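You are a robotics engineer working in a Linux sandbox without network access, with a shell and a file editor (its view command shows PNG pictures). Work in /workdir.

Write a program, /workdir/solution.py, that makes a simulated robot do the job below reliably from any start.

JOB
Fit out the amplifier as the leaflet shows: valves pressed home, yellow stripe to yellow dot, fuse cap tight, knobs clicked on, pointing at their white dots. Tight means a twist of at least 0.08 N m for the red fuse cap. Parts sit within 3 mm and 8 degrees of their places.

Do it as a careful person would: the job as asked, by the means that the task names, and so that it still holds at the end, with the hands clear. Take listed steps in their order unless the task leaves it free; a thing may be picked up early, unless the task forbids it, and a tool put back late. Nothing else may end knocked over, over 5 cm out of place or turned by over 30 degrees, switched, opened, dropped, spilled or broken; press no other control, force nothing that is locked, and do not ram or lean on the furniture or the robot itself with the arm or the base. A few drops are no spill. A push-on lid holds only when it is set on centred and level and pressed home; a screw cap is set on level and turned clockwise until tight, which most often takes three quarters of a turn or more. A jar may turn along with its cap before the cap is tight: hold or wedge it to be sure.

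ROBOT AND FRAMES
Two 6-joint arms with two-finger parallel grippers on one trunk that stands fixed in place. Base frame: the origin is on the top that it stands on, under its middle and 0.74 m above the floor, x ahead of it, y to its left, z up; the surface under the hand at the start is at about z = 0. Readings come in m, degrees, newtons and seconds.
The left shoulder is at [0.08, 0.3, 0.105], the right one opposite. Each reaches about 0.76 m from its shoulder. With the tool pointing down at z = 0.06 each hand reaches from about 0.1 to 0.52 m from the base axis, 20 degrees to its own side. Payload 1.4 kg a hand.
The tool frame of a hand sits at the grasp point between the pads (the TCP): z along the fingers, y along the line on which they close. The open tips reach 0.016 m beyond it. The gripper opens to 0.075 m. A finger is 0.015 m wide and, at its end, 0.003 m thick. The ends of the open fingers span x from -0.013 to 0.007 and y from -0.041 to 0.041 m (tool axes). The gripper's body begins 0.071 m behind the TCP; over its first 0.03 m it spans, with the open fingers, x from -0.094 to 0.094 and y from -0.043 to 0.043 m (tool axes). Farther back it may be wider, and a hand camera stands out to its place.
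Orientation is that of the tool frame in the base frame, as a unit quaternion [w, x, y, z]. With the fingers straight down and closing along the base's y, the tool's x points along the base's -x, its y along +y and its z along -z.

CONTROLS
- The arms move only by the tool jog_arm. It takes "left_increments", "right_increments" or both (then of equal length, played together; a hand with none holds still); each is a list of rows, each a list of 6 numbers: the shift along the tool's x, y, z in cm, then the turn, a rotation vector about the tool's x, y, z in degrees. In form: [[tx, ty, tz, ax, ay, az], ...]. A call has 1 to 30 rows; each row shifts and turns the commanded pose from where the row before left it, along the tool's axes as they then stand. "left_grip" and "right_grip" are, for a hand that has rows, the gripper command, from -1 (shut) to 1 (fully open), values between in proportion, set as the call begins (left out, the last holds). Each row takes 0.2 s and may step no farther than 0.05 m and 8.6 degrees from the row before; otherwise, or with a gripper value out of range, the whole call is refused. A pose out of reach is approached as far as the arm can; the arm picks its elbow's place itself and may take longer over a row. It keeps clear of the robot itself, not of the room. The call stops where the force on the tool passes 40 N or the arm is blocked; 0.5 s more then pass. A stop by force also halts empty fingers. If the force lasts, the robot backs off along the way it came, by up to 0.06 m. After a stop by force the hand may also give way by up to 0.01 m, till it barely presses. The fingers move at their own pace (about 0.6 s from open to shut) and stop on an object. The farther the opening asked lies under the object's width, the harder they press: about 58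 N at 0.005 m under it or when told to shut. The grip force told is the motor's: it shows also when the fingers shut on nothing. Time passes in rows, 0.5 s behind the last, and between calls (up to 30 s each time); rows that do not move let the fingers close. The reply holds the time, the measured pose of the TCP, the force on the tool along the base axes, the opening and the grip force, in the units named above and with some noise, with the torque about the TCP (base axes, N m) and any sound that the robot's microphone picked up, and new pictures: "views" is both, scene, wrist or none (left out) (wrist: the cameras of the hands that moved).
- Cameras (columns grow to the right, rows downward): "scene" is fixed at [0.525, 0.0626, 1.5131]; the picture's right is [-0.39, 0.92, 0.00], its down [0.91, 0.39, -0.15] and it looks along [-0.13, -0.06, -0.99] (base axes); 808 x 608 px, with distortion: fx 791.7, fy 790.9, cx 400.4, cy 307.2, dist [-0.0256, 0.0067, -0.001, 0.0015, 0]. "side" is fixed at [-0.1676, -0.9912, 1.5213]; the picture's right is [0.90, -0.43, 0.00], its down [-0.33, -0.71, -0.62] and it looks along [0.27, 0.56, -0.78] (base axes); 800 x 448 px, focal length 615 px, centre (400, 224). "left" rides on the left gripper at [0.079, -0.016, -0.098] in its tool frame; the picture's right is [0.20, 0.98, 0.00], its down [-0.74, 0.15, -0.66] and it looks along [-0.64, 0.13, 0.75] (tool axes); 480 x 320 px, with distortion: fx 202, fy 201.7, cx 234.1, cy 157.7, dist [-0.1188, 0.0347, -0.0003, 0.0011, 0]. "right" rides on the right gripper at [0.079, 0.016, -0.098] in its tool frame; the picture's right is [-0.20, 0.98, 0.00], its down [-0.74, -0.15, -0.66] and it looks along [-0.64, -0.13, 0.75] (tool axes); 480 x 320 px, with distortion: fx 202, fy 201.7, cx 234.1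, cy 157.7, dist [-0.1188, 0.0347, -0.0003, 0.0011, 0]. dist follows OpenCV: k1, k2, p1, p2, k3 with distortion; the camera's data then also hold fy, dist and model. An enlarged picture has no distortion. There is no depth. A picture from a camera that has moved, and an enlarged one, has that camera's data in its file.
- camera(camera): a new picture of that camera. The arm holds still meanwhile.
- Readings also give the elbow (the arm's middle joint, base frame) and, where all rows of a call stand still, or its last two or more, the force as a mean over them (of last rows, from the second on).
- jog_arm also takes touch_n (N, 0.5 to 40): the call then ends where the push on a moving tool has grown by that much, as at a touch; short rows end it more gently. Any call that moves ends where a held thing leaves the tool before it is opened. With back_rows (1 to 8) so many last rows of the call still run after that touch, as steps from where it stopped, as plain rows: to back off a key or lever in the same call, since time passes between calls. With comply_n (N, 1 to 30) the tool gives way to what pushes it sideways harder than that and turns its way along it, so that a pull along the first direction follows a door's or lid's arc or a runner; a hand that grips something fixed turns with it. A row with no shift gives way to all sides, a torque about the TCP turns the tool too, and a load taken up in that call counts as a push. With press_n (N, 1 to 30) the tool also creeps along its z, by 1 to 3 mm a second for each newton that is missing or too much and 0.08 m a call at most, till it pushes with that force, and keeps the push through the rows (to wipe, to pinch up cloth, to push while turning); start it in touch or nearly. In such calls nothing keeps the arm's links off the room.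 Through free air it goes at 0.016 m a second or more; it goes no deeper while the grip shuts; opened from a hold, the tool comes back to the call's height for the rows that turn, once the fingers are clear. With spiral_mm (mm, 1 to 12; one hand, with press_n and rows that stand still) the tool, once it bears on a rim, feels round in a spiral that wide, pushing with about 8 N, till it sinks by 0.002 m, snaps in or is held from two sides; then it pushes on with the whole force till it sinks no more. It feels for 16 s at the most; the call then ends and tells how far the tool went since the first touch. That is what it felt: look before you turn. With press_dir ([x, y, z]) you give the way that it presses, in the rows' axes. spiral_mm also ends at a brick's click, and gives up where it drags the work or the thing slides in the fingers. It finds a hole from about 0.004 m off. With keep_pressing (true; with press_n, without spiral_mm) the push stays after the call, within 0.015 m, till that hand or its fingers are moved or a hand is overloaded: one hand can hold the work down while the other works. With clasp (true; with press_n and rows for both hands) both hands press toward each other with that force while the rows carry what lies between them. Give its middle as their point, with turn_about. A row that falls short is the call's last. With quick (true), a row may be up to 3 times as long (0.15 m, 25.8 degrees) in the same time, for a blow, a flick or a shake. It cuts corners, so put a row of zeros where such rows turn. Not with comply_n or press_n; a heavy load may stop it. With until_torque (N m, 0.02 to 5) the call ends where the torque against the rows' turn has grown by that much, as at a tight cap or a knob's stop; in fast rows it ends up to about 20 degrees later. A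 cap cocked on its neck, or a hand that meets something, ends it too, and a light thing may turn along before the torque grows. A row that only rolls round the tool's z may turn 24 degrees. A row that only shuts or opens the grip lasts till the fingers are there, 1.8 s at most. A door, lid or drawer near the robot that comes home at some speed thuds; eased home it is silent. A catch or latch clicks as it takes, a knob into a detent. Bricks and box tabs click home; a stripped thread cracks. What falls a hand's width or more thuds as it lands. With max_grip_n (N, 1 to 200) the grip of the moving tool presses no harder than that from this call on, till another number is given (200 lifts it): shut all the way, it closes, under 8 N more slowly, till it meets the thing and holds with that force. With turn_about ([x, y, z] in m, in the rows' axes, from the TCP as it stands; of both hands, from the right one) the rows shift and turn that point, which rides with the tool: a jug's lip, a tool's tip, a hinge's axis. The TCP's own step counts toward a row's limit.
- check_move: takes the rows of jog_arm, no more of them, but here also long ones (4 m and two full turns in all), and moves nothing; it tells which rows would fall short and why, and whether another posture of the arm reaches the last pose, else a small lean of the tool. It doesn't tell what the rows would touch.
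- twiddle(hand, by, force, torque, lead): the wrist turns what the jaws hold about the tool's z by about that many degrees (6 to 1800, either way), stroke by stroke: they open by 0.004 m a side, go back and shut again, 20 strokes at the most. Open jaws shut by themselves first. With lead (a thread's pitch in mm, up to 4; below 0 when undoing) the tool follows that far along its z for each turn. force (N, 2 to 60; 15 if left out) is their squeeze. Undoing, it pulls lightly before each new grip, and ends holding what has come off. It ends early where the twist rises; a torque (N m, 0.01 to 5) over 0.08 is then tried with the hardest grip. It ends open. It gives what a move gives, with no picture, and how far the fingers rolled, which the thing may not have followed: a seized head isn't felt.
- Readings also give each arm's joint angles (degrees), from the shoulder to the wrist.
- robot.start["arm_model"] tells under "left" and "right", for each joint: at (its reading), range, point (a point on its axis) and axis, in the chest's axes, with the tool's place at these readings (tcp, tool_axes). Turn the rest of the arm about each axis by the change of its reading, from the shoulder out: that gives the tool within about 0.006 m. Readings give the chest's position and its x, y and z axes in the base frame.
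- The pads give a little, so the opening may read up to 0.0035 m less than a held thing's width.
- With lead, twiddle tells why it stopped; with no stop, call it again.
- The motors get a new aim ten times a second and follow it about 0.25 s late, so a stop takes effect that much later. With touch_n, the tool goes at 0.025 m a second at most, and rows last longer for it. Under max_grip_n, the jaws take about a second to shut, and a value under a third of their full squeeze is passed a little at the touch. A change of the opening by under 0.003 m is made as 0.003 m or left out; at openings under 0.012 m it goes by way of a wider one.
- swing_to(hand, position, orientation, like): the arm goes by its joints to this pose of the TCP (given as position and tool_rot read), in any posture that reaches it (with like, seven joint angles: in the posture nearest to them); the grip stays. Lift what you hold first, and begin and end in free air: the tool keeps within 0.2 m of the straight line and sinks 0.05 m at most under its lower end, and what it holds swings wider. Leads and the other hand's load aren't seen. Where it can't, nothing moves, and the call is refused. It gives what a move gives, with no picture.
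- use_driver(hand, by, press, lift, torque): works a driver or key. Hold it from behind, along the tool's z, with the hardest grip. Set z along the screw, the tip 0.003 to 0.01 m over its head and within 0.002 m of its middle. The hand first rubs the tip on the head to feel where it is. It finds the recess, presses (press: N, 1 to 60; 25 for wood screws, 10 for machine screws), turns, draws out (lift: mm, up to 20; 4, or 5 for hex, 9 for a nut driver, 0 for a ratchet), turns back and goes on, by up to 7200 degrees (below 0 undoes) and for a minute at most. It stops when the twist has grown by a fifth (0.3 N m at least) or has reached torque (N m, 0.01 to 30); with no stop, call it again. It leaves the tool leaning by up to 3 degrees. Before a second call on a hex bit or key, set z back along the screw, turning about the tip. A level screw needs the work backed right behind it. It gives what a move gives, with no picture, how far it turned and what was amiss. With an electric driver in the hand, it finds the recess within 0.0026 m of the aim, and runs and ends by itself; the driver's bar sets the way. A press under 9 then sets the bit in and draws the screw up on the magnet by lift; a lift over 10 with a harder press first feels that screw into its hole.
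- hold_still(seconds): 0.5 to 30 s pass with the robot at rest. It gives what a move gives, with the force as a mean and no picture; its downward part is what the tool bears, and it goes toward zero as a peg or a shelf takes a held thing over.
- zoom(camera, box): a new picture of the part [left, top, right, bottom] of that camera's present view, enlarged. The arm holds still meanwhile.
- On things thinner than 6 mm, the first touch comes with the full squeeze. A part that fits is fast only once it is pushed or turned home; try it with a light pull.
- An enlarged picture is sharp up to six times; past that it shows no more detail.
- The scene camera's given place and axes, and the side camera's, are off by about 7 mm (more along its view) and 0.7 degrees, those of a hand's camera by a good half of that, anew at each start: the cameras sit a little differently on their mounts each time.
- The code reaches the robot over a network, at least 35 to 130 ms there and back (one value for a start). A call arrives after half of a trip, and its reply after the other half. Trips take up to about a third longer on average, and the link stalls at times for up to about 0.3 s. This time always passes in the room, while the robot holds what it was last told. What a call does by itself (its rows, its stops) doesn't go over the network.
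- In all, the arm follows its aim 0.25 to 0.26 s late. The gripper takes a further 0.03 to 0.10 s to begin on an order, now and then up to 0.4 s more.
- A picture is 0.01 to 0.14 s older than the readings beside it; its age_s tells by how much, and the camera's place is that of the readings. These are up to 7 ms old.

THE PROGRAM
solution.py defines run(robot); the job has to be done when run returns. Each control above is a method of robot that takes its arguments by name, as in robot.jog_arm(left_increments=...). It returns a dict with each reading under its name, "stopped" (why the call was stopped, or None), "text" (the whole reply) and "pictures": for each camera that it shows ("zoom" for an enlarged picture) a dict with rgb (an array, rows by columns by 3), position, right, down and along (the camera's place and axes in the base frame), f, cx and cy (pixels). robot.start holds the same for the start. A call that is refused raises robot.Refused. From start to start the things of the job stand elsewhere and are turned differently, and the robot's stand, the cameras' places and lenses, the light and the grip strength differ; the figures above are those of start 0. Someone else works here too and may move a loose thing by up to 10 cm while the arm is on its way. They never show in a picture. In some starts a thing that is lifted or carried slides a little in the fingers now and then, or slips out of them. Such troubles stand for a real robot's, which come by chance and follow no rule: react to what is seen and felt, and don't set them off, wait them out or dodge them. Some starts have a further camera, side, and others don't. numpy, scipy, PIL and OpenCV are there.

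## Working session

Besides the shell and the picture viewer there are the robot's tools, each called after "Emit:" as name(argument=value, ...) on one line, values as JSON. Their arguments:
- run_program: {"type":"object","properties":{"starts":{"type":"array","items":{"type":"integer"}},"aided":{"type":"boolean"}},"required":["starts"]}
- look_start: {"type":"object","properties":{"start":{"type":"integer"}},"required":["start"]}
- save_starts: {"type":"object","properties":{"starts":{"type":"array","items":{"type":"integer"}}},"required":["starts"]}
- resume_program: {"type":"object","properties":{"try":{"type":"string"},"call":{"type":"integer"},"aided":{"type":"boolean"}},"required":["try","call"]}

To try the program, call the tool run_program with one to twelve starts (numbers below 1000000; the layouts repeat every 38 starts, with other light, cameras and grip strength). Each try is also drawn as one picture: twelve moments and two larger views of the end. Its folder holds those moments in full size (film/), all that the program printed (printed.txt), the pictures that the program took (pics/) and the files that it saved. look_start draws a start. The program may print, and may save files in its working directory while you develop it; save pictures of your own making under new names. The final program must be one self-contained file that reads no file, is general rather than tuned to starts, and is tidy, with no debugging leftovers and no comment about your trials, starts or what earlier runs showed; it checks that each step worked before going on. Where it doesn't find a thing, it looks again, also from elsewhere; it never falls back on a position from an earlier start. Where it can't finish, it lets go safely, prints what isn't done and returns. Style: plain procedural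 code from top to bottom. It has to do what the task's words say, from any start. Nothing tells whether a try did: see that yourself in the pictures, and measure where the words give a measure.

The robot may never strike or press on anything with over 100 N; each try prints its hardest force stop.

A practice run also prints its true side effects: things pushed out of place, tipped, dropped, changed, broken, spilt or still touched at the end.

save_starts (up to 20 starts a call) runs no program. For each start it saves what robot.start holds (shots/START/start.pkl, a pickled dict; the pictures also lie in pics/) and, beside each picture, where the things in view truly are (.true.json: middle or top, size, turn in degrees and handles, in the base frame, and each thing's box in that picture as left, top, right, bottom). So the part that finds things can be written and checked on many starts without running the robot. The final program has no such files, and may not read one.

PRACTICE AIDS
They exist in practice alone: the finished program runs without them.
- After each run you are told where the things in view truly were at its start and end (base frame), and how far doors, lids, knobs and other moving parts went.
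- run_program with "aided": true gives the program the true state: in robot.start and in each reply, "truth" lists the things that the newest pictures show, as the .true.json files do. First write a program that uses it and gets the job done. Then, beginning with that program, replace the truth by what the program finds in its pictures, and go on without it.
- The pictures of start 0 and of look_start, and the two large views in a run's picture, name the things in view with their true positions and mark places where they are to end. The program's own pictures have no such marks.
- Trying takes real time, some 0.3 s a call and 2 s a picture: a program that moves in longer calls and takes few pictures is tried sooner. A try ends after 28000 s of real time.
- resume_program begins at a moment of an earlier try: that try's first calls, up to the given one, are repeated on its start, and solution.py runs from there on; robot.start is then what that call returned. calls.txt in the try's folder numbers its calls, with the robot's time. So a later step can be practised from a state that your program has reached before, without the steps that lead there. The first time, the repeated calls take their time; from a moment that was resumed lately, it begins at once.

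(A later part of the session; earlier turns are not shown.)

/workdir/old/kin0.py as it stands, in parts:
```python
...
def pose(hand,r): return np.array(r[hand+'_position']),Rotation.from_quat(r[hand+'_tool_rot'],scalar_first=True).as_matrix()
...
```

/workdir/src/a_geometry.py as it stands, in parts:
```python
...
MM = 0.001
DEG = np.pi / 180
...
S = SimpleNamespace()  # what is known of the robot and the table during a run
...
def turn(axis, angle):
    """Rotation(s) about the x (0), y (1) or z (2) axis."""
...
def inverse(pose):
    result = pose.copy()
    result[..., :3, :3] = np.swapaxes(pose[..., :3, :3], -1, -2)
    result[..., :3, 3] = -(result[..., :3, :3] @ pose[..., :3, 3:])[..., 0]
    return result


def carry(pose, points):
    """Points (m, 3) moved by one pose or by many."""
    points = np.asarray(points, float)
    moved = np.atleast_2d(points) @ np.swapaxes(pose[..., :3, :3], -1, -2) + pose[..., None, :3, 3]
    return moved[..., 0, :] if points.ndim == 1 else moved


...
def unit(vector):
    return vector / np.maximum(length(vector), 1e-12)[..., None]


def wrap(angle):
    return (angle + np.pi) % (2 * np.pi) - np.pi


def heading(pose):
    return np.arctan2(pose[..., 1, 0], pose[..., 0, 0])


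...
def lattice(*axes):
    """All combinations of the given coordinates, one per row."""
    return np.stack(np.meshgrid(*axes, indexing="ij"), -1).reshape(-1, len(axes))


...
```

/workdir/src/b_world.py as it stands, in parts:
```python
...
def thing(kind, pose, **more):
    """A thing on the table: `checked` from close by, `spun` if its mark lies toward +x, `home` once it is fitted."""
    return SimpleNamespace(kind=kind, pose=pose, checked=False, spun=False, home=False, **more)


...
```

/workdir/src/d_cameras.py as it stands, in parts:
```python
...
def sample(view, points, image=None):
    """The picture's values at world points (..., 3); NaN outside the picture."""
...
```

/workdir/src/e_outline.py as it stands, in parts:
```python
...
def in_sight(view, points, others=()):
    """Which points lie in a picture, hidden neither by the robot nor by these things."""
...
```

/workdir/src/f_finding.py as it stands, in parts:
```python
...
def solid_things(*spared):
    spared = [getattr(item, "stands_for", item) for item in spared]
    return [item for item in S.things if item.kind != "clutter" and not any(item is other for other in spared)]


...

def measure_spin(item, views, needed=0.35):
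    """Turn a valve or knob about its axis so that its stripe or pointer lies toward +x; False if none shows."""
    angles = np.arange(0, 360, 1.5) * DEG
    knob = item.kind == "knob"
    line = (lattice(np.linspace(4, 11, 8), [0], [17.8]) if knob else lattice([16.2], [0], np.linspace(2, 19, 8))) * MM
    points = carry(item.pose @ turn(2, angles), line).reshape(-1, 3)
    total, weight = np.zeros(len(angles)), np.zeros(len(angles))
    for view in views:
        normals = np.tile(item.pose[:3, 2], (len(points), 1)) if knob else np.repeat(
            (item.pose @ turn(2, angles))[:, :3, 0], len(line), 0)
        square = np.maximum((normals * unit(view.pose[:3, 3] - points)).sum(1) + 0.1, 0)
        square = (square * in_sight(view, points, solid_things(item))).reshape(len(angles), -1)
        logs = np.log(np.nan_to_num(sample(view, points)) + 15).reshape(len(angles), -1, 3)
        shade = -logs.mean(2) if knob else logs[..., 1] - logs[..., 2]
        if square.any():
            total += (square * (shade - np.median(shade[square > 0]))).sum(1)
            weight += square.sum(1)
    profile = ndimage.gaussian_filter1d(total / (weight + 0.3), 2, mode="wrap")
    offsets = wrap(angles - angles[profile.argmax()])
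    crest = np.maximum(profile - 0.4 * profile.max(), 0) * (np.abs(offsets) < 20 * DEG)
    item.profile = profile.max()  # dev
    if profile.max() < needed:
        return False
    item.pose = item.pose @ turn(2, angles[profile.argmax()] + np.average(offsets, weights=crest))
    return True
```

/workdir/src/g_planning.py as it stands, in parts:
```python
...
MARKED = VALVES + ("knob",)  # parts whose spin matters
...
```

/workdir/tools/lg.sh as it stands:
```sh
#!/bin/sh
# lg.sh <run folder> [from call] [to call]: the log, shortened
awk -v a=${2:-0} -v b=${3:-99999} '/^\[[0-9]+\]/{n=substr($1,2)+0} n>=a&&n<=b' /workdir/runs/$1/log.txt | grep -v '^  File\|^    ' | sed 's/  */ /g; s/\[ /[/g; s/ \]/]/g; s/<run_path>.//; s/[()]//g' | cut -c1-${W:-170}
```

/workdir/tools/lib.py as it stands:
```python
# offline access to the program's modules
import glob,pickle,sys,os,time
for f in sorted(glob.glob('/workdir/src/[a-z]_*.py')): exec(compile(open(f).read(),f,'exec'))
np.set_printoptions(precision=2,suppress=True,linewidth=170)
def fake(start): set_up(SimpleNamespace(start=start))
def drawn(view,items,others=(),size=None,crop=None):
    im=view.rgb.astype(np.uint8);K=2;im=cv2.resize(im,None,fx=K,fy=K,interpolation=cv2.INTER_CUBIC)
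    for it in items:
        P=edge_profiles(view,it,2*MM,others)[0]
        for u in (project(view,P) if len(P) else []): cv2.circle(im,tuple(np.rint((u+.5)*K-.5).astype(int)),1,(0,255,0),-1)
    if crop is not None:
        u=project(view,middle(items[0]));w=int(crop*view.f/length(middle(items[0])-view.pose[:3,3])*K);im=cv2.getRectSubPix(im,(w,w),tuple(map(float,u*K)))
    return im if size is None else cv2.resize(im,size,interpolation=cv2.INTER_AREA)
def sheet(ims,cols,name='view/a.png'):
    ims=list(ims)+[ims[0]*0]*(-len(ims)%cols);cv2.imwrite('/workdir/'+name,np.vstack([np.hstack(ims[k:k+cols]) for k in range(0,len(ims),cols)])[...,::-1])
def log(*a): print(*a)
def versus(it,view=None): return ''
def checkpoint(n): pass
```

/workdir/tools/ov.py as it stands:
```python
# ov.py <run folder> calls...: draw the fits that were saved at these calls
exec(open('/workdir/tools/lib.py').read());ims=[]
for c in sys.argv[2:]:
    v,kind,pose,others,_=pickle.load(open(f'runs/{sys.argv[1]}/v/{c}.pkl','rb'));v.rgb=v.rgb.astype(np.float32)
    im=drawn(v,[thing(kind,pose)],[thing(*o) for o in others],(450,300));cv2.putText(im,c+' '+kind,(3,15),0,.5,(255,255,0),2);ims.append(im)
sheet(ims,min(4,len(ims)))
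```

View /workdir/view/a.png

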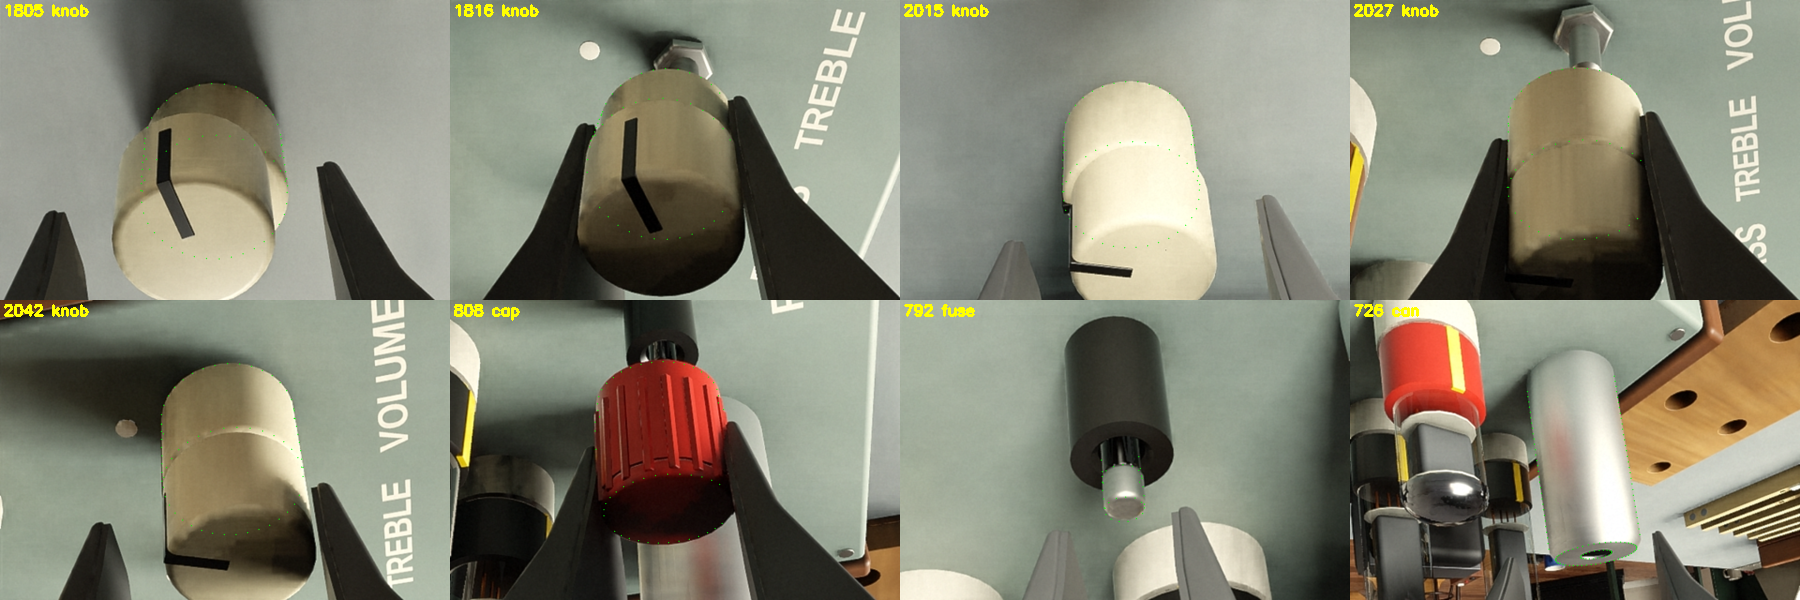

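```bash
cd /workdir && awk 'NR>=143&&NR<=250{printf "%s:%.1f%s ", $1, $2-p, ($4=="zoom"?"z":"")} {p=$2}' runs/028_start38/calls.txt; echo; awk 'NR<=143{printf "%.1f%s ", $2-p, ($4=="zoom"?"z":"")} {p=$2}' runs/028_start38/calls.txt; echo; tools/lg.sh 028_start38 96 260 | grep 'inspect\|hold\|reach\|spin ' | cut -c1-150 | head -50
```

```text
143:0.1z 144:5.6 145:6.7 146:1.0 147:0.1z 148:1.0 149:0.8 150:0.8 151:0.7 152:0.8 153:0.7 154:0.8 155:0.9 156:0.8 157:1.0 158:0.9 159:1.0 160:1.2 161:0.9 162:1.0 163:0.0z 164:2.8 165:0.0z 166:0.8 167:0.9 168:0.8 169:0.7 170:0.8 171:0.7 172:2.0 173:1.4 174:0.7 175:0.8 176:0.7 177:2.0 178:1.6 179:1.9 180:1.6 181:3.4 182:1.7 183:1.0 184:1.0 185:1.9 186:0.1z 187:5.6 188:0.8 189:0.0z 190:1.2 191:0.9 192:1.0 193:1.0 194:0.7 195:1.4 196:0.9 197:1.2 198:0.1z 199:7.1 200:0.7 201:0.1z 202:0.1z 203:0.8 204:0.8 205:0.7 206:0.8 207:2.4 208:1.3 209:1.0 210:1.0 211:2.5 212:7.0 213:0.1z 214:5.6 215:0.1z 216:4.1 217:0.0z 218:3.1 219:0.0z 220:5.2 221:0.7 222:0.1z 223:1.1 224:0.8 225:0.9 226:0.8 227:0.9 228:1.0 229:1.1 230:1.3 231:1.0 232:1.3 233:0.1z 234:1.8 235:0.0z 236:0.1z 237:0.9 238:0.7 239:2.0 240:1.2 241:0.9 242:1.0 243:2.4 244:3.7 245:0.0z 246:4.5 247:0.1z 248:1.9 249:0.0z 250:4.8 
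6.0 5.9 0.1z 0.2z 6.1 6.7 2.5 0.1z 1.9 0.1z 2.2 0.1z 2.5 0.0z 2.0 0.1z 4.8 0.0z 2.1 0.0z 2.4 0.1z 1.8 0.0z 3.0 0.0z 1.9 0.0z 1.8 0.0z 2.4 0.1z 1.7 0.1z 5.1 5.4 6.6 2.4 0.0z 2.6 0.1z 2.1 0.0z 2.0 0.1z 1.8 0.1z 4.7 0.1z 1.6 0.1z 2.2 0.0z 2.5 0.1z 1.6 0.0z 2.4 0.0z 1.8 0.1z 1.9 0.1z 2.8 0.0z 5.7 0.1z 0.4z 0.6z 0.2z 0.7z 0.3z 1.5z 0.5z 0.2z 1.6z 0.2z 0.3z 0.5z 1.6z 0.3z 1.1z 2.3z 0.3z 0.2z 0.9z 0.6z 0.9z 2.3z 0.2z 1.1z 0.1z 0.2z 0.1z 0.2z 0.1z 4.9 0.0z 2.9 0.0z 2.7 0.0z 3.9 0.0z 2.7 0.1z 3.8 0.0z 3.5 0.0z 5.7 6.6 0.7 0.1z 2.2 0.1z 6.6 0.8 4.8 0.0z 3.9 0.0z 6.4 5.4 0.0z 3.4 0.0z 6.7 6.6 0.7 0.1z 6.6 0.7 4.4 0.1z 1.7 0.1z 1.6 0.1z 1.5 0.0z 2.3 0.1z 
[100] inspect tall 2 [0.65] 0.65 spun True 0.97 | err [-0.7 -0.9 0.5] lean 92/92
[104] inspect tall 2 [0.64] 0.64 spun True 0.67 | err [0.4 1.1 -0.1] lean 92/92
[108] inspect tall 2 [0.66] 0.66 spun False 0.06 | err [-0.2 -1.8 -0.7] lean 93/92
[110] inspect tall 1 [0.63, 0.34, 0.38] 0.63 spun True 1.21 | err [0.6 0.2 -0.] lean 0/0 spin 1
[116] inspect short 2 [0.64] 0.64 spun False 0.11 | err [0.6 1.4 -2.3] lean 93/96
[122] inspect fat 2 [0.6] 0.60 spun False 0.30 | err [-1.1 -1.6 -2.] lean 98/98
[125] inspect knob 1 [0.58] 0.58 spun True 1.54 | err [-1.8 0.8 -0.] lean 0/0 spin 3
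[127] inspect knob 1 [0.64] 0.64 spun True 1.60 | err [0.7 -1.3 -0.] lean 0/0 spin 1
[131] inspect knob 1 [0.66] 0.66 spun True 1.58 | err [-0.9 -0.1 -0.] lean 0/0 spin 4
[135] inspect short 1 [0.31, 0.68, 0.31] 0.68 spun True 1.07 | err [-1.6 1.3 -0.5] lean 0/0 spin 0
[137] inspect can 1 [0.64] 0.64 spun True 0 | err [0.2 -0.2 -0.5] lean 0/0
[139] inspect fuse 1 [0.64] 0.64 spun True 0 | err [-1.7 -0.1 -0.] lean 0/0
[141] inspect cap 1 [0.78] 0.78 spun True 0 | err [-2. 0. -0.] lean 0/0
[143] inspect can 1 [0.63] 0.63 spun True 0 | err [-0.9 -0.2 -0.5] lean 0/0
[147] reach tall left 0.59 [-0.4 -0.1 -0.] | err [0.2 0.1 -0.] lean 0/0 spin 1
[163] hold 0.68 0.68 apart 0.8 moved [-1.1 -0.8 0.1] [0.9 -1.6 -0.1] w 27.3 | err [-0.1 0.3 0.8] lean 2/1 spin 1
[165] hold 0.70 0.70 apart 0.6 moved [-1.4 0.2 0.2] [-0.8 -1.9 0.1] w 27.3 | err [-0.5 -0.1 0.1] lean 1/2 spin -0
[186] seated 0.66 [-0.7 -0.4 -0.5 0. -0. 0.] False | err [-0.3 0.4 -0.5] lean 0/1 spin 1
[189] reach tall left 0.70 [-1.8 -0.4 -0.] | err [-2.5 -1.3 0.5] lean 92/92
[198] hold 0.64 0.56 apart 3.9 moved [-0.4 -0.3 0.9] [0.1 0.5 0.] w 27.3 | err [-2.4 -1.5 0.8] lean 91/91
[201] hold 0.65 0.65 apart 0.3 moved [-0.5 -0.7 1.3] [0.3 0.7 0.4] w 27.3 | err [-0.7 -0.9 1.8] lean 1/0 spin 1
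[219] inspect tall 4 [0.57, 0.29, 0.34] 0.57 spun False 0.24 | err [0.3 -0.4 -0.] lean 0/0 spin 1
[222] reach tall left 0.63 [0.5 -0. 0.] | err [0.8 -0.4 -0.] lean 0/0 spin 1
[233] hold 0.73 0.72 apart 0.1 moved [1.5 -0.1 0.3] [-0.3 -0.4 -0.1] w 27.3 | err [0.6 -1.2 1.3] lean 1/1 spin 1
[235] hold 0.73 0.65 apart 2.7 moved [1.5 -0. 0.3] [-0.4 -0.4 -0.1] w 27.3 | err [1.1 -1.2 0.1] lean 0/1 spin 2
[249] inspect tall 3 [0.6, 0.31, 0.3] 0.60 spun True 0.42 | err [0.2 0.6 -0.] lean 0/0 spin -2
[252] reach tall left 0.53 [0.2 0.3 -0.] | err [0.5 0.9 -0.] lean 0/0 spin -2
```

```bash
cd /workdir && export OMP_NUM_THREADS=1 OPENBLAS_NUM_THREADS=1 && tools/lg.sh 028_start38 284 354 | grep 'inspect\|hold\|reach\|spin ' | cut -c1-150; grep -h 'inspect' runs/028_start3[89]/log.txt | grep 'lean 0/.* spin' | grep -v knob | awk '{print $1,$3,$4,$(NF-10),$(NF-9),$(NF-8),$(NF-7),$NF}' | sed 's/|.*err//' | head -24 | column -c 200; python3 tools/ov.py 028_start38 219 249 313 414 491 519 643 354
```

```text
[284] seated 0.60 [-0.6 0.5 1.2 0. -0. 0.] False | err [-0.4 -0.5 1.2] lean 0/2 spin -2
[287] reach tall left 0.67 [-0.6 -1.4 0.] | err [-0.2 -0.3 -1.1] lean 92/92
[296] hold 0.80 0.80 apart 0.0 moved [1.4 0.3 0.9] [-0.1 -0.2 -0.1] w 27.3 | err [0.1 -1.4 -1.] lean 92/92
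[298] hold 0.70 0.71 apart 0.5 moved [0.7 0.4 2.6] [-0.1 -2.1 0.2] w 27.3 | err [0.8 -2.2 -0.7] lean 2/1 spin -2
[313] inspect tall 3 [0.62, 0.32, 0.35] 0.62 spun True 0.44 | err [-0.3 -0.1 -0.] lean 0/0 spin 8
[316] reach tall left 0.55 [0. -1.4 0.] | err [-0.3 -1.5 -0.] lean 0/0 spin 8
[331] hold 0.68 0.67 apart 2.3 moved [-3.1 2.2 -1.] [-1.9 -3.6 -0.7] w 27.3 | err [-0.8 1. 0.1] lean 4/0 spin 7
[334] hold 0.65 0.67 apart 1.9 moved [-1.7 0.8 -0.6] [-0.3 -1.7 -0.] w 27.3 | err [-1.9 -2.4 0.3] lean 2/4 spin 8
[354] seated 0.62 [0.6 0.5 2.5 -0. -0. 0.] False | err [-1.6 -0.5 2.5] lean 0/1 spin 7bash: column: command not found
```

View /workdir/view/a.png

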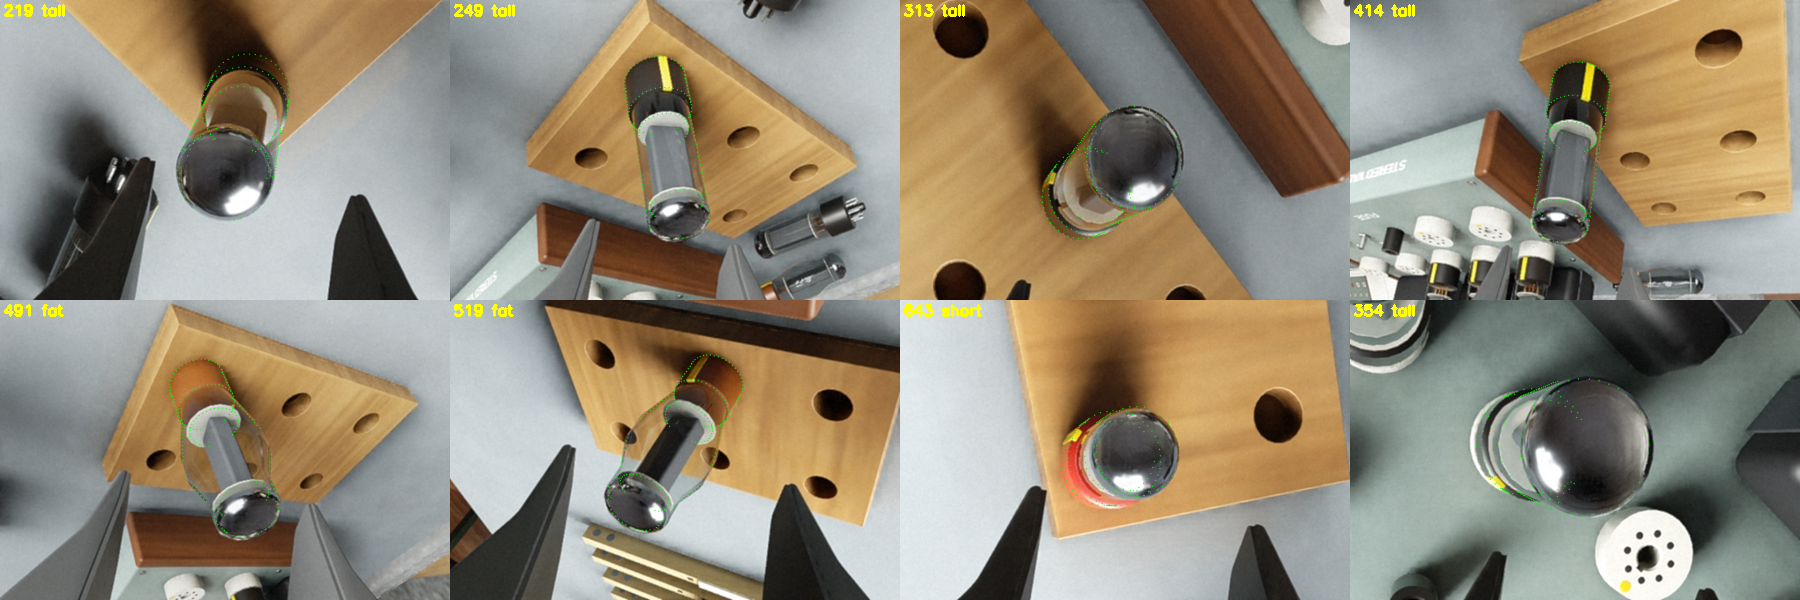

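```bash
cd /workdir && export OMP_NUM_THREADS=1 OPENBLAS_NUM_THREADS=1 && python3 - <<'E'
p='src/f_finding.py';s=open(p).read()
s=s[:s.index('def measure_spin(')]+'''def stripe_profile(item, view, spins):
    """How yellow a valve's base is at each spin, and how squarely that side faces the camera."""
    points = carry(item.pose @ turn(2, spins), lattice([16.2], [0], np.linspace(2, 19, 8)) * MM)
    square = ((item.pose @ turn(2, spins))[:, :3, 0] * unit(view.pose[:3, 3] - points.mean(1))).sum(1)
    seen = in_sight(view, points.reshape(-1, 3), solid_things(item)).reshape(len(spins), -1) & (square > -0.05)[:, None]
    logs = np.log(np.nan_to_num(sample(view, points)) + 15)
    yellow = logs[..., 1] - logs[..., 2]
    yellow = (yellow - np.median(yellow[seen])) * seen if seen.any() else 0 * yellow
    return yellow.sum(1) / np.maximum(seen.sum(1), 4), square


def pointer_profile(item, view, spins):
    """How plainly a dark line runs over a knob's top at each spin, wherever it lies sideways."""
    line = lattice(np.arange(-3, 3.1, 0.25), np.linspace(2.5, 10, 8), [18.2])[:, [1, 0, 2]] * MM
    points = carry(item.pose @ turn(2, spins), line)
    seen = in_sight(view, points.reshape(-1, 3), solid_things(item)).reshape(len(spins), -1, 8)[:, 8:-8]
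    light = np.log(np.nan_to_num(sample(view, points)).mean(-1) + 15).reshape(len(spins), -1, 8)
    ridge = np.minimum(light[:, :-16], light[:, 16:]) - ndimage.uniform_filter1d(light, 7, axis=1)[:, 8:-8]
    return (ridge * seen).mean(2).max(1), np.ones(len(spins))


def measure_spin(item, view):
    """Turn a valve or knob about its axis so that its mark lies toward +x; it is `spun` if that shows well."""
    spins = np.arange(0, 360, 1.5) * DEG
    profile, square = (pointer_profile if item.kind == "knob" else stripe_profile)(item, view, spins)
    profile = ndimage.gaussian_filter1d(profile, 1.5, mode="wrap")
    best = profile.argmax()
    plain = profile[best] > 0.55 and square[best] > 0.22
    item.profile = round(profile[best], 2), round(square[best], 2), round(wrap(spins[best]) / DEG)  # dev
    if plain or (profile[best] > 0.3 and not item.spun):
        offsets = wrap(spins - spins[best])
        crest = np.maximum(profile - 0.5 * profile[best], 0) * (np.abs(offsets) < 20 * DEG)
        item.pose, item.spun = item.pose @ turn(2, spins[best] + np.average(offsets, weights=crest)), plain
    return profile[best] > 0.3
'''
open(p,'w').write(s)
E
cat > tools/t_spin.py <<'E'
exec(open('/workdir/tools/lib.py').read());import re
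R=[]
for run in sys.argv[1:]:
    L=open(f'runs/{run}/log.txt').read();ck=pickle.load(open(sorted(glob.glob(f'runs/{run}/ck_*.pkl'))[0],'rb'));vars(S).update(ck)
    for f in sorted(glob.glob(f'runs/{run}/v/*.pkl'),key=lambda f:int(f.split('/')[-1][:-4])):
        n=int(f.split('/')[-1][:-4]);v,kind,pose,others,truth=pickle.load(open(f,'rb'))
        m=re.search(r'\[%d\] (\w+) .*lean (\d+)/(\d+) spin (-?\d+)'%n,L)
        if kind not in MARKED or not m or int(m[3])>8 or (run=='028_start38' and 1500<n) or (run=='028_start39' and n>530):continue
        v.rgb=v.rgb.astype(np.float32);it=thing(kind,pose);S.things=[thing(*o) for o in others]
        measure_spin(it,v);err=wrap(heading(inverse(pose)@it.pose)+int(m[4])*DEG)/DEG
        R.append((kind,m[1],it.profile,err,it.spun,run[-2:],n))
for kind in ('knob','valve'):
    r=[x for x in R if (x[0]=='knob')==(kind=='knob')]
    print(kind,'spun:',' '.join('%s%d:%.0f(%.1f,%.1f)'%(x[1][0],x[6],x[3],*x[2][:2]) for x in r if x[4]))
    print(kind,'rough:',' '.join('%s%d:%.0f(%.1f,%.1f)'%(x[1][0],x[6],x[3],*x[2][:2]) for x in r if not x[4] and x[2][0]>.3))
    print(kind,'none',sum(x[2][0]<=.3 for x in r))
E
python3 tools/t_spin.py 027_start39 028_start38 028_start39
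```

```text
knob spun: i103:1(1.5,1.0) i106:2(1.4,1.0) i116:0(1.4,1.0) i125:1(1.5,1.0) i127:0(1.6,1.0) i131:1(1.5,1.0) r1449:-0(1.7,1.0) h1458:0(1.8,1.0) h1460:1(1.8,1.0) i107:1(1.5,1.0) i111:1(1.3,1.0) i121:0(1.4,1.0)
knob rough: 
knob none 0
valve spun: i97:-1(1.1,0.3) i99:-0(1.1,0.4) i110:1(1.3,0.6) i135:0(1.1,0.7) s284:-0(0.6,0.5) i414:-1(1.7,0.7) r417:0(1.4,0.3) h427:-0(0.7,0.3) i519:-1(0.9,0.5) r562:-1(1.2,0.5) h580:1(0.7,0.6) s605:1(0.6,0.6) i97:1(1.1,0.5) i99:2(1.0,0.4)
valve rough: r122:-1(0.4,0.1) h133:-6(0.4,0.1) h135:-2(0.6,0.1) h143:-2(0.6,0.1) l150:-0(0.9,0.2) l248:12(0.5,-0.0) l347:4(0.8,-0.0) l379:-3(0.4,-0.0) r382:-4(0.6,0.2) h397:6(0.4,0.0) l421:-10(0.4,0.2) r147:-1(0.5,0.1) h165:-6(0.4,0.2) s186:-1(0.6,0.2) i249:-3(0.5,0.6) r252:-2(0.4,0.4) h262:-92(0.3,0.2) h264:0(0.3,0.5) i313:6(0.5,0.1) h429:-5(0.4,0.4) s456:-0(0.5,0.4) h582:2(0.4,0.6) i643:1(0.8,0.1) r141:-4(0.5,0.1) h150:-5(0.4,0.2) h152:-2(0.6,0.1) s168:-1(0.9,0.1) s239:-7(0.4,-0.0) i273:1(0.8,0.1) s305:-2(0.5,-0.0) i367:4(0.9,0.1) h383:-12(0.3,-0.0) s404:-3(0.5,0.1) r407:-3(0.6,0.2) s435:-3(0.5,0.2) i493:3(1.1,0.2) i511:4(1.0,0.2) r514:4(1.1,0.2)
valve none 62
```

```bash
cd /workdir && export OMP_NUM_THREADS=1 OPENBLAS_NUM_THREADS=1 && cat > /tmp/q.py <<'E'
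exec(open('/workdir/tools/lib.py').read())
vars(S).update(pickle.load(open('runs/028_start38/ck_143.pkl','rb')));ims=[]
for n in (249,252,264,429,582,414,165,262):
    v,kind,pose,others,truth=pickle.load(open(f'runs/028_start38/v/{n}.pkl','rb'));v.rgb=v.rgb.astype(np.float32)
    P=carry(pose@turn(2,np.arange(-40,40,1)*DEG),lattice([16.2],[0],np.linspace(25,-3,60))*MM);im=np.nan_to_num(sample(v,P)).transpose(1,0,2)
    print(n,im[30,40],im[30,10]);ims.append(cv2.resize(im.astype(np.uint8),None,fx=3,fy=3))
sheet(ims,4)
E
python3 /tmp/q.py
```

```text
249 [246.8  239.27 109.14] [75.17 57.05 40.42]
252 [246.25 235.78 107.02] [73.22 52.   32.62]
264 [253.11 248.26 181.21] [71.74 69.58 63.3 ]
429 [253.49 247.54 174.38] [64.5  62.22 56.28]
582 [255.   251.62 161.14] [237.94 124.28  74.75]
414 [240.75 221.78  11.75] [45.48 29.64 18.17]
165 [252.45 250.12 171.09] [69.7  66.89 58.32]
262 [240.28 234.46 160.24] [45.06 43.04 38.65]
```

View /workdir/view/a.png

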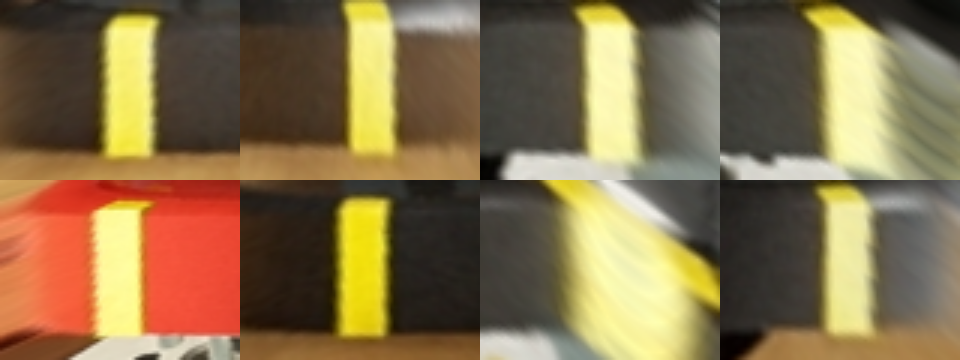

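```bash
cd /workdir && export OMP_NUM_THREADS=1 OPENBLAS_NUM_THREADS=1 && python3 - <<'E'
p='src/f_finding.py';s=open(p).read()
old=s[s.index("    logs = np.log(np.nan_to_num(sample(view, points)) + 15)\n    yellow"):s.index("def pointer_profile")]
new='''    red, green, blue = np.moveaxis(np.nan_to_num(sample(view, points)) + 10, -1, 0)
    signs = (np.log(green / np.median(green[seen] if seen.any() else green)) / 0.5, (red / blue - 1.1) / 0.2,
             ((green - blue) / np.maximum(red - blue, 1) - 0.6) / 0.15)
    return (np.clip(signs, 0, 1).prod(0) * seen).sum(1) / np.maximum(seen.sum(1), 4), square


'''
s=s.replace(old,new).replace("profile[best] > 0.55 and square[best] > 0.22","profile[best] > 0.6 and square[best] > 0.22")
open(p,'w').write(s)
E
python3 tools/t_spin.py 027_start39 028_start38 028_start39 | grep valve
```

```text
valve spun: i99:-1(1.0,0.4) i110:1(1.0,0.6) i135:-0(1.0,0.7) i249:1(1.0,0.6) r252:2(1.0,0.4) h262:1(1.0,0.5) h264:2(1.0,0.4) s284:0(1.0,0.4) i414:-1(1.0,0.7) r417:2(1.0,0.3) h427:3(1.0,0.3) h429:7(1.0,0.3) s456:5(1.0,0.3) r562:-2(1.0,0.5) h580:-0(1.0,0.6) h582:-1(1.0,0.6) s605:0(1.0,0.5) i97:-5(1.0,0.3) i99:-1(1.0,0.3) r514:2(1.0,0.2)
valve rough: i97:-7(1.0,0.1) r122:1(1.0,0.0) h133:-0(1.0,0.1) h135:-1(1.0,0.0) h143:-1(1.0,0.0) l150:4(1.0,0.1) l180:7(0.7,-0.0) l248:16(0.4,0.1) l347:5(0.7,-0.0) l379:-3(1.0,0.0) r382:5(1.0,0.1) h395:-6(0.9,0.1) h397:-9(1.0,0.1) h414:-1(1.0,0.1) l421:-3(1.0,0.2) r147:3(1.0,0.1) h163:-2(1.0,0.2) h165:-1(1.0,0.1) s186:6(1.0,0.1) s354:-1(0.9,0.1) i519:-4(0.4,0.5) h533:-4(0.4,0.2) h535:1(1.0,0.1) s557:2(1.0,0.1) i643:7(0.4,0.1) r141:2(1.0,0.0) h150:-0(1.0,0.0) h152:-0(1.0,0.1) s168:4(1.0,0.1) s239:-7(1.0,-0.0) i273:3(0.4,0.1) h288:-15(0.7,-0.0) s305:-2(1.0,0.0) i367:5(0.9,0.1) h386:-13(0.8,-0.0) s404:-3(1.0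,0.0) r407:6(1.0,0.1) h418:-1(1.0,0.2) h420:-8(1.0,0.2) s435:5(1.0,0.1) i493:0(1.0,0.2) i511:3(1.0,0.2)
valve none 52
```

```bash
cd /workdir && export OMP_NUM_THREADS=1 OPENBLAS_NUM_THREADS=1 && python3 - <<'E'
p='src/f_finding.py';s=open(p).read()
old=s[s.index("    best = profile.argmax()\n"):]
new='''    offsets = wrap(spins - spins[profile.argmax()])
    crest = np.maximum(profile - 0.5 * profile.max(), 1e-9) * (np.abs(offsets) < 25 * DEG)
    plain = profile.max() > 0.5 and np.average(square, weights=crest) > 0.25
    item.profile = round(profile.max(), 2), round(np.average(square, weights=crest), 2), round(wrap(spins[profile.argmax()] + np.average(offsets, weights=crest)) / DEG)  # dev
    if plain or (profile.max() > 0.3 and not item.spun):
        item.pose, item.spun = item.pose @ turn(2, spins[profile.argmax()] + np.average(offsets, weights=crest)), plain
    return profile.max() > 0.3
'''
s=s.replace(old,new).replace("((green - blue) / np.maximum(red - blue, 1) - 0.6) / 0.15","((green - blue) / np.maximum(red - blue, 1) - 0.55) / 0.15")
open(p,'w').write(s)
E
for r in 16.0 16.3 16.6; do sed -i "s/lattice(\[16\.[0-9]\], \[0\], np.linspace(2, 19, 8))/lattice([$r], [0], np.linspace(2, 19, 8))/" src/f_finding.py; echo $r; python3 tools/t_spin.py 027_start39 028_start38 028_start39 | grep 'valve spun'; done
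```

```text
16.0
valve spun: i99:-3(1.0,0.4) i110:1(1.0,0.6) i135:-1(1.0,0.7) i249:0(1.0,0.6) r252:2(1.0,0.4) h262:2(1.0,0.4) h264:2(1.0,0.4) s284:1(1.0,0.4) i414:-1(1.0,0.7) r417:4(1.0,0.3) h427:6(1.0,0.3) s456:6(1.0,0.3) i519:-3(0.5,0.5) r562:-3(1.0,0.5) h580:-1(1.0,0.6) h582:-2(1.0,0.5) s605:-1(1.0,0.5) i99:-4(1.0,0.3)
16.3
valve spun: i99:-1(1.0,0.4) i110:0(1.0,0.6) i135:-0(1.0,0.7) i249:1(1.0,0.6) r252:2(1.0,0.4) h262:1(1.0,0.4) h264:1(1.0,0.4) s284:0(1.0,0.4) i414:-0(1.0,0.7) r417:2(1.0,0.3) h427:3(1.0,0.3) h429:6(1.0,0.3) s456:4(1.0,0.3) r562:-1(1.0,0.5) h580:-0(1.0,0.6) h582:-0(1.0,0.6) s605:0(1.0,0.5) i97:-6(1.0,0.3) i99:-1(1.0,0.4)
16.6
valve spun: i99:1(1.0,0.4) i110:-1(1.0,0.6) i135:0(1.0,0.7) i249:1(1.0,0.6) r252:1(1.0,0.4) h262:-0(1.0,0.5) h264:0(1.0,0.4) s284:-1(1.0,0.4) i414:-0(1.0,0.7) r417:1(1.0,0.3) h427:1(1.0,0.3) h429:3(1.0,0.3) s456:2(1.0,0.3) r562:-0(1.0,0.5) h580:1(1.0,0.6) h582:1(1.0,0.6) s605:2(1.0,0.5) i97:-1(1.0,0.3) i99:2(1.0,0.4) r514:7(1.0,0.2)
```

```bash
cd /workdir && export OMP_NUM_THREADS=1 OPENBLAS_NUM_THREADS=1 && sed -i 's/np.average(square, weights=crest) > 0.25/np.average(square, weights=crest) > 0.28/' src/f_finding.py && cat > /tmp/q.py <<'E'
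exec(open('/workdir/tools/lib.py').read())
vars(S).update(pickle.load(open('runs/028_start38/ck_143.pkl','rb')));ims=[]
for n in (519,533,535,522,100,104,116,122):
    v,kind,pose,others,truth=pickle.load(open(f'runs/028_start38/v/{n}.pkl','rb'));v.rgb=v.rgb.astype(np.float32);S.things=[]
    P=carry(pose@turn(2,np.arange(-60,60,1.5)*DEG),lattice([16.6],[0],np.linspace(25,-3,60))*MM);im=np.nan_to_num(sample(v,P)).transpose(1,0,2)
    it=thing(kind,pose);measure_spin(it,v)
    print(n,kind,im[30,40],im[30,25],it.profile);ims.append(cv2.resize(im.astype(np.uint8),None,fx=3,fy=3))
sheet(ims,4)
E
python3 /tmp/q.py
```

```text
519 fat [107.03  75.03   8.44] [53.03 24.03 16.97] (np.float64(0.47), np.float64(0.53), -4)
533 fat [138.45 102.36  47.88] [56.22 34.54 23.41] (np.float64(0.42), np.float64(0.24), -8)
535 fat [243.7  238.21 161.23] [192.4  124.19  60.38] (np.float64(1.0), np.float64(0.13), 0)
522 fat [50.69 29.5   1.69] [60.23 32.95  9.76] (np.float64(0.29), np.float64(0.28), -13)
100 tall [95.75 77.   15.5 ] [10.19 10.55  9.68] (np.float64(1.0), np.float64(0.53), 2)
104 tall [244.33 236.4   92.66] [144.47 151.56 150.66] (np.float64(1.0), np.float64(0.56), 4)
116 short [120.4   26.34  20.26] [184.11  62.26  48.74] (np.float64(0.07), np.float64(0.22), 95)
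122 fat [137.16  77.07  35.04] [79.79 41.08 18.98] (np.float64(0.0), np.float64(-0.97), 0)
```

View /workdir/view/a.png

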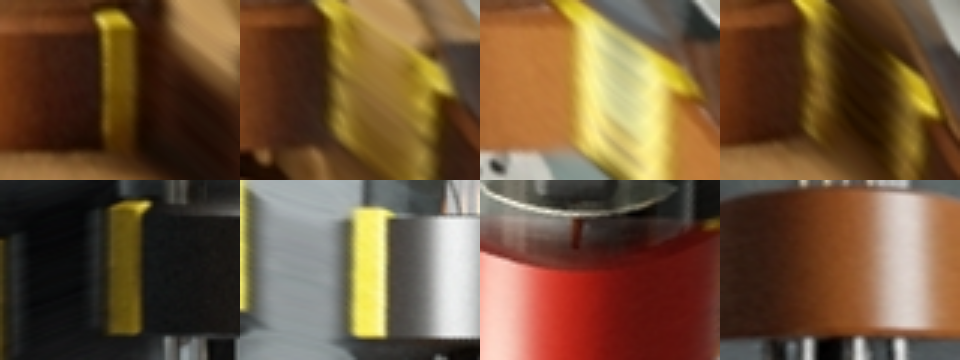

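```bash
cd /workdir && export OMP_NUM_THREADS=1 OPENBLAS_NUM_THREADS=1 && python3 - <<'E'
p='src/f_finding.py';s=open(p).read()
s=s.replace('''    signs = (np.log(green / np.median(green[seen] if seen.any() else green)) / 0.5, (red / blue - 1.1) / 0.2,
             ((green - blue) / np.maximum(red - blue, 1) - 0.55) / 0.15)
''','''    beside = ndimage.percentile_filter(green, 30, (31, 1), mode="wrap")
    signs = np.log(green / beside) / 0.5, (red / blue - 1.1) / 0.2, ((green - blue) / np.maximum(red - blue, 1) - 0.55) / 0.15
''')
open(p,'w').write(s)
E
python3 tools/t_spin.py 027_start39 028_start38 028_start39 | grep 'valve'; python3 /tmp/q.py
```

```text
valve spun: i97:2(1.0,0.3) i99:3(1.0,0.5) i110:-1(1.0,0.6) i135:0(1.0,0.7) i249:1(1.0,0.6) r252:1(0.9,0.4) h262:-1(1.0,0.5) h264:-0(1.0,0.4) s284:-1(1.0,0.4) i414:-0(1.0,0.7) r417:-1(1.0,0.4) h427:-2(1.0,0.4) h429:1(1.0,0.3) s456:-1(1.0,0.4) i519:-4(0.7,0.5) r562:-0(1.0,0.5) h580:1(1.0,0.6) h582:1(1.0,0.6) s605:2(1.0,0.5) i97:3(1.0,0.4) i99:5(1.0,0.4)
valve rough: r122:-8(0.8,0.1) h133:-9(0.9,0.1) h135:-9(0.9,0.1) h143:-9(0.9,0.1) l150:-2(0.9,0.2) l180:4(0.3,-0.0) l248:14(0.6,0.0) l347:4(0.3,-0.0) l379:-13(0.6,0.1) r382:-3(1.0,0.2) h395:-14(0.8,0.2) h397:-14(0.8,0.2) h414:-9(0.9,0.1) l421:-9(0.9,0.2) r147:-6(1.0,0.1) h163:-12(0.9,0.2) h165:-10(0.9,0.2) s186:-3(0.9,0.2) s354:-5(0.5,0.1) r522:-13(0.7,0.3) h533:-11(0.8,0.3) h535:-8(0.9,0.2) s557:-6(0.9,0.2) i643:4(0.8,0.1) r141:-8(0.9,0.1) h150:-9(0.9,0.1) h152:-8(0.9,0.1) s168:-2(0.9,0.1) s239:-16(0.4,0.1) i273:-3(0.4,0.1) h288:-25(0.5,0.1) s305:-11(0.7,0.1) i367:5(1.0,0.1) h386:-24(0.5,0.1) s404:-12(0.7,0.1) r407:-2(1.0,0.2) h418:-11(0.8,0.2) h420:-13(0.8,0.2) s435:-2(0.9,0.2) i493:4(1.0,0.2) i511:6(0.9,0.2) r514:7(1.0,0.2)
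valve none 51
519 fat [107.03  75.03   8.44] [53.03 24.03 16.97] (np.float64(0.72), np.float64(0.52), -3)
533 fat [138.45 102.36  47.88] [56.22 34.54 23.41] (np.float64(0.85), np.float64(0.26), -10)
535 fat [243.7  238.21 161.23] [192.4  124.19  60.38] (np.float64(0.89), np.float64(0.22), -7)
522 fat [50.69 29.5   1.69] [60.23 32.95  9.76] (np.float64(0.66), np.float64(0.27), -12)
100 tall [95.75 77.   15.5 ] [10.19 10.55  9.68] (np.float64(1.0), np.float64(0.52), 1)
104 tall [244.33 236.4   92.66] [144.47 151.56 150.66] (np.float64(1.0), np.float64(0.56), 5)
116 short [120.4   26.34  20.26] [184.11  62.26  48.74] (np.float64(0.13), np.float64(0.2), 93)
122 fat [137.16  77.07  35.04] [79.79 41.08 18.98] (np.float64(0.0), np.float64(-0.97), 0)
```

```bash
cd /workdir && export OMP_NUM_THREADS=1 OPENBLAS_NUM_THREADS=1 && python3 - <<'E'
p='src/f_finding.py';s=open(p).read()
s=s.replace('''    beside = ndimage.percentile_filter(green, 30, (31, 1), mode="wrap")
''','''    beside = np.percentile(green[seen] if seen.any() else green, 25)
''')
open(p,'w').write(s)
E
python3 tools/t_spin.py 027_start39 028_start38 028_start39 | grep 'valve'; python3 /tmp/q.py | cut -c 50-
```

```text
valve spun: i99:1(1.0,0.4) i110:-1(1.0,0.6) i135:0(1.0,0.7) i249:1(1.0,0.6) r252:1(1.0,0.4) h262:-0(1.0,0.5) h264:1(1.0,0.4) s284:-1(1.0,0.4) i414:-0(1.0,0.7) r417:0(1.0,0.3) h427:0(1.0,0.3) h429:2(1.0,0.3) s456:1(1.0,0.3) i519:-4(0.7,0.5) r562:-0(1.0,0.5) h580:1(1.0,0.6) h582:1(1.0,0.6) s605:2(1.0,0.5) i97:-1(1.0,0.3) i99:2(1.0,0.4)
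valve rough: i97:-5(1.0,0.2) r122:-0(1.0,0.0) h133:-2(1.0,0.1) h135:-2(1.0,0.1) h143:-2(1.0,0.1) l150:-1(1.0,0.1) l180:7(0.7,-0.0) l248:15(0.6,0.0) l347:4(0.3,-0.0) l379:-5(0.8,0.0) r382:1(1.0,0.1) h395:-11(0.9,0.2) h397:-14(0.9,0.2) h414:-5(1.0,0.1) l421:-9(0.9,0.2) r147:2(1.0,0.1) h163:-8(0.9,0.2) h165:-5(1.0,0.1) s186:2(1.0,0.1) h233:-95(0.4,0.0) h235:-93(0.3,0.0) s354:-6(0.6,0.1) r522:-14(0.6,0.3) h533:-7(0.9,0.2) h535:-1(1.0,0.1) s557:-0(1.0,0.2) i643:9(0.5,0.1) h660:-62(0.3,0.0) r141:1(1.0,0.0) h150:-2(1.0,0.1) h152:-2(1.0,0.1) s168:-1(1.0,0.1) s239:-8(0.9,0.0) i273:0(0.5,0.1) h288:-21(0.5,0.1) s305:-3(1.0,0.0) i367:5(1.0,0.1) h386:-24(0.5,0.1) s404:-4(1.0,0.0) r407:1(1.0,0.2) h418:-8(0.9,0.2) h420:-12(0.9,0.2) s435:-1(1.0,0.2) i493:4(1.0,0.2) i511:6(0.9,0.2) r514:6(1.0,0.2)
valve none 48
] (np.float64(0.72), np.float64(0.52), -3)
] (np.float64(0.88), np.float64(0.21), -6)
.38] (np.float64(1.0), np.float64(0.13), 0)
np.float64(0.64), np.float64(0.28), -13)
(np.float64(1.0), np.float64(0.52), 1)
0.66] (np.float64(1.0), np.float64(0.54), 3)
48.74] (np.float64(0.16), np.float64(0.15), 90)
] (np.float64(0.0), np.float64(-0.97), 0)
```

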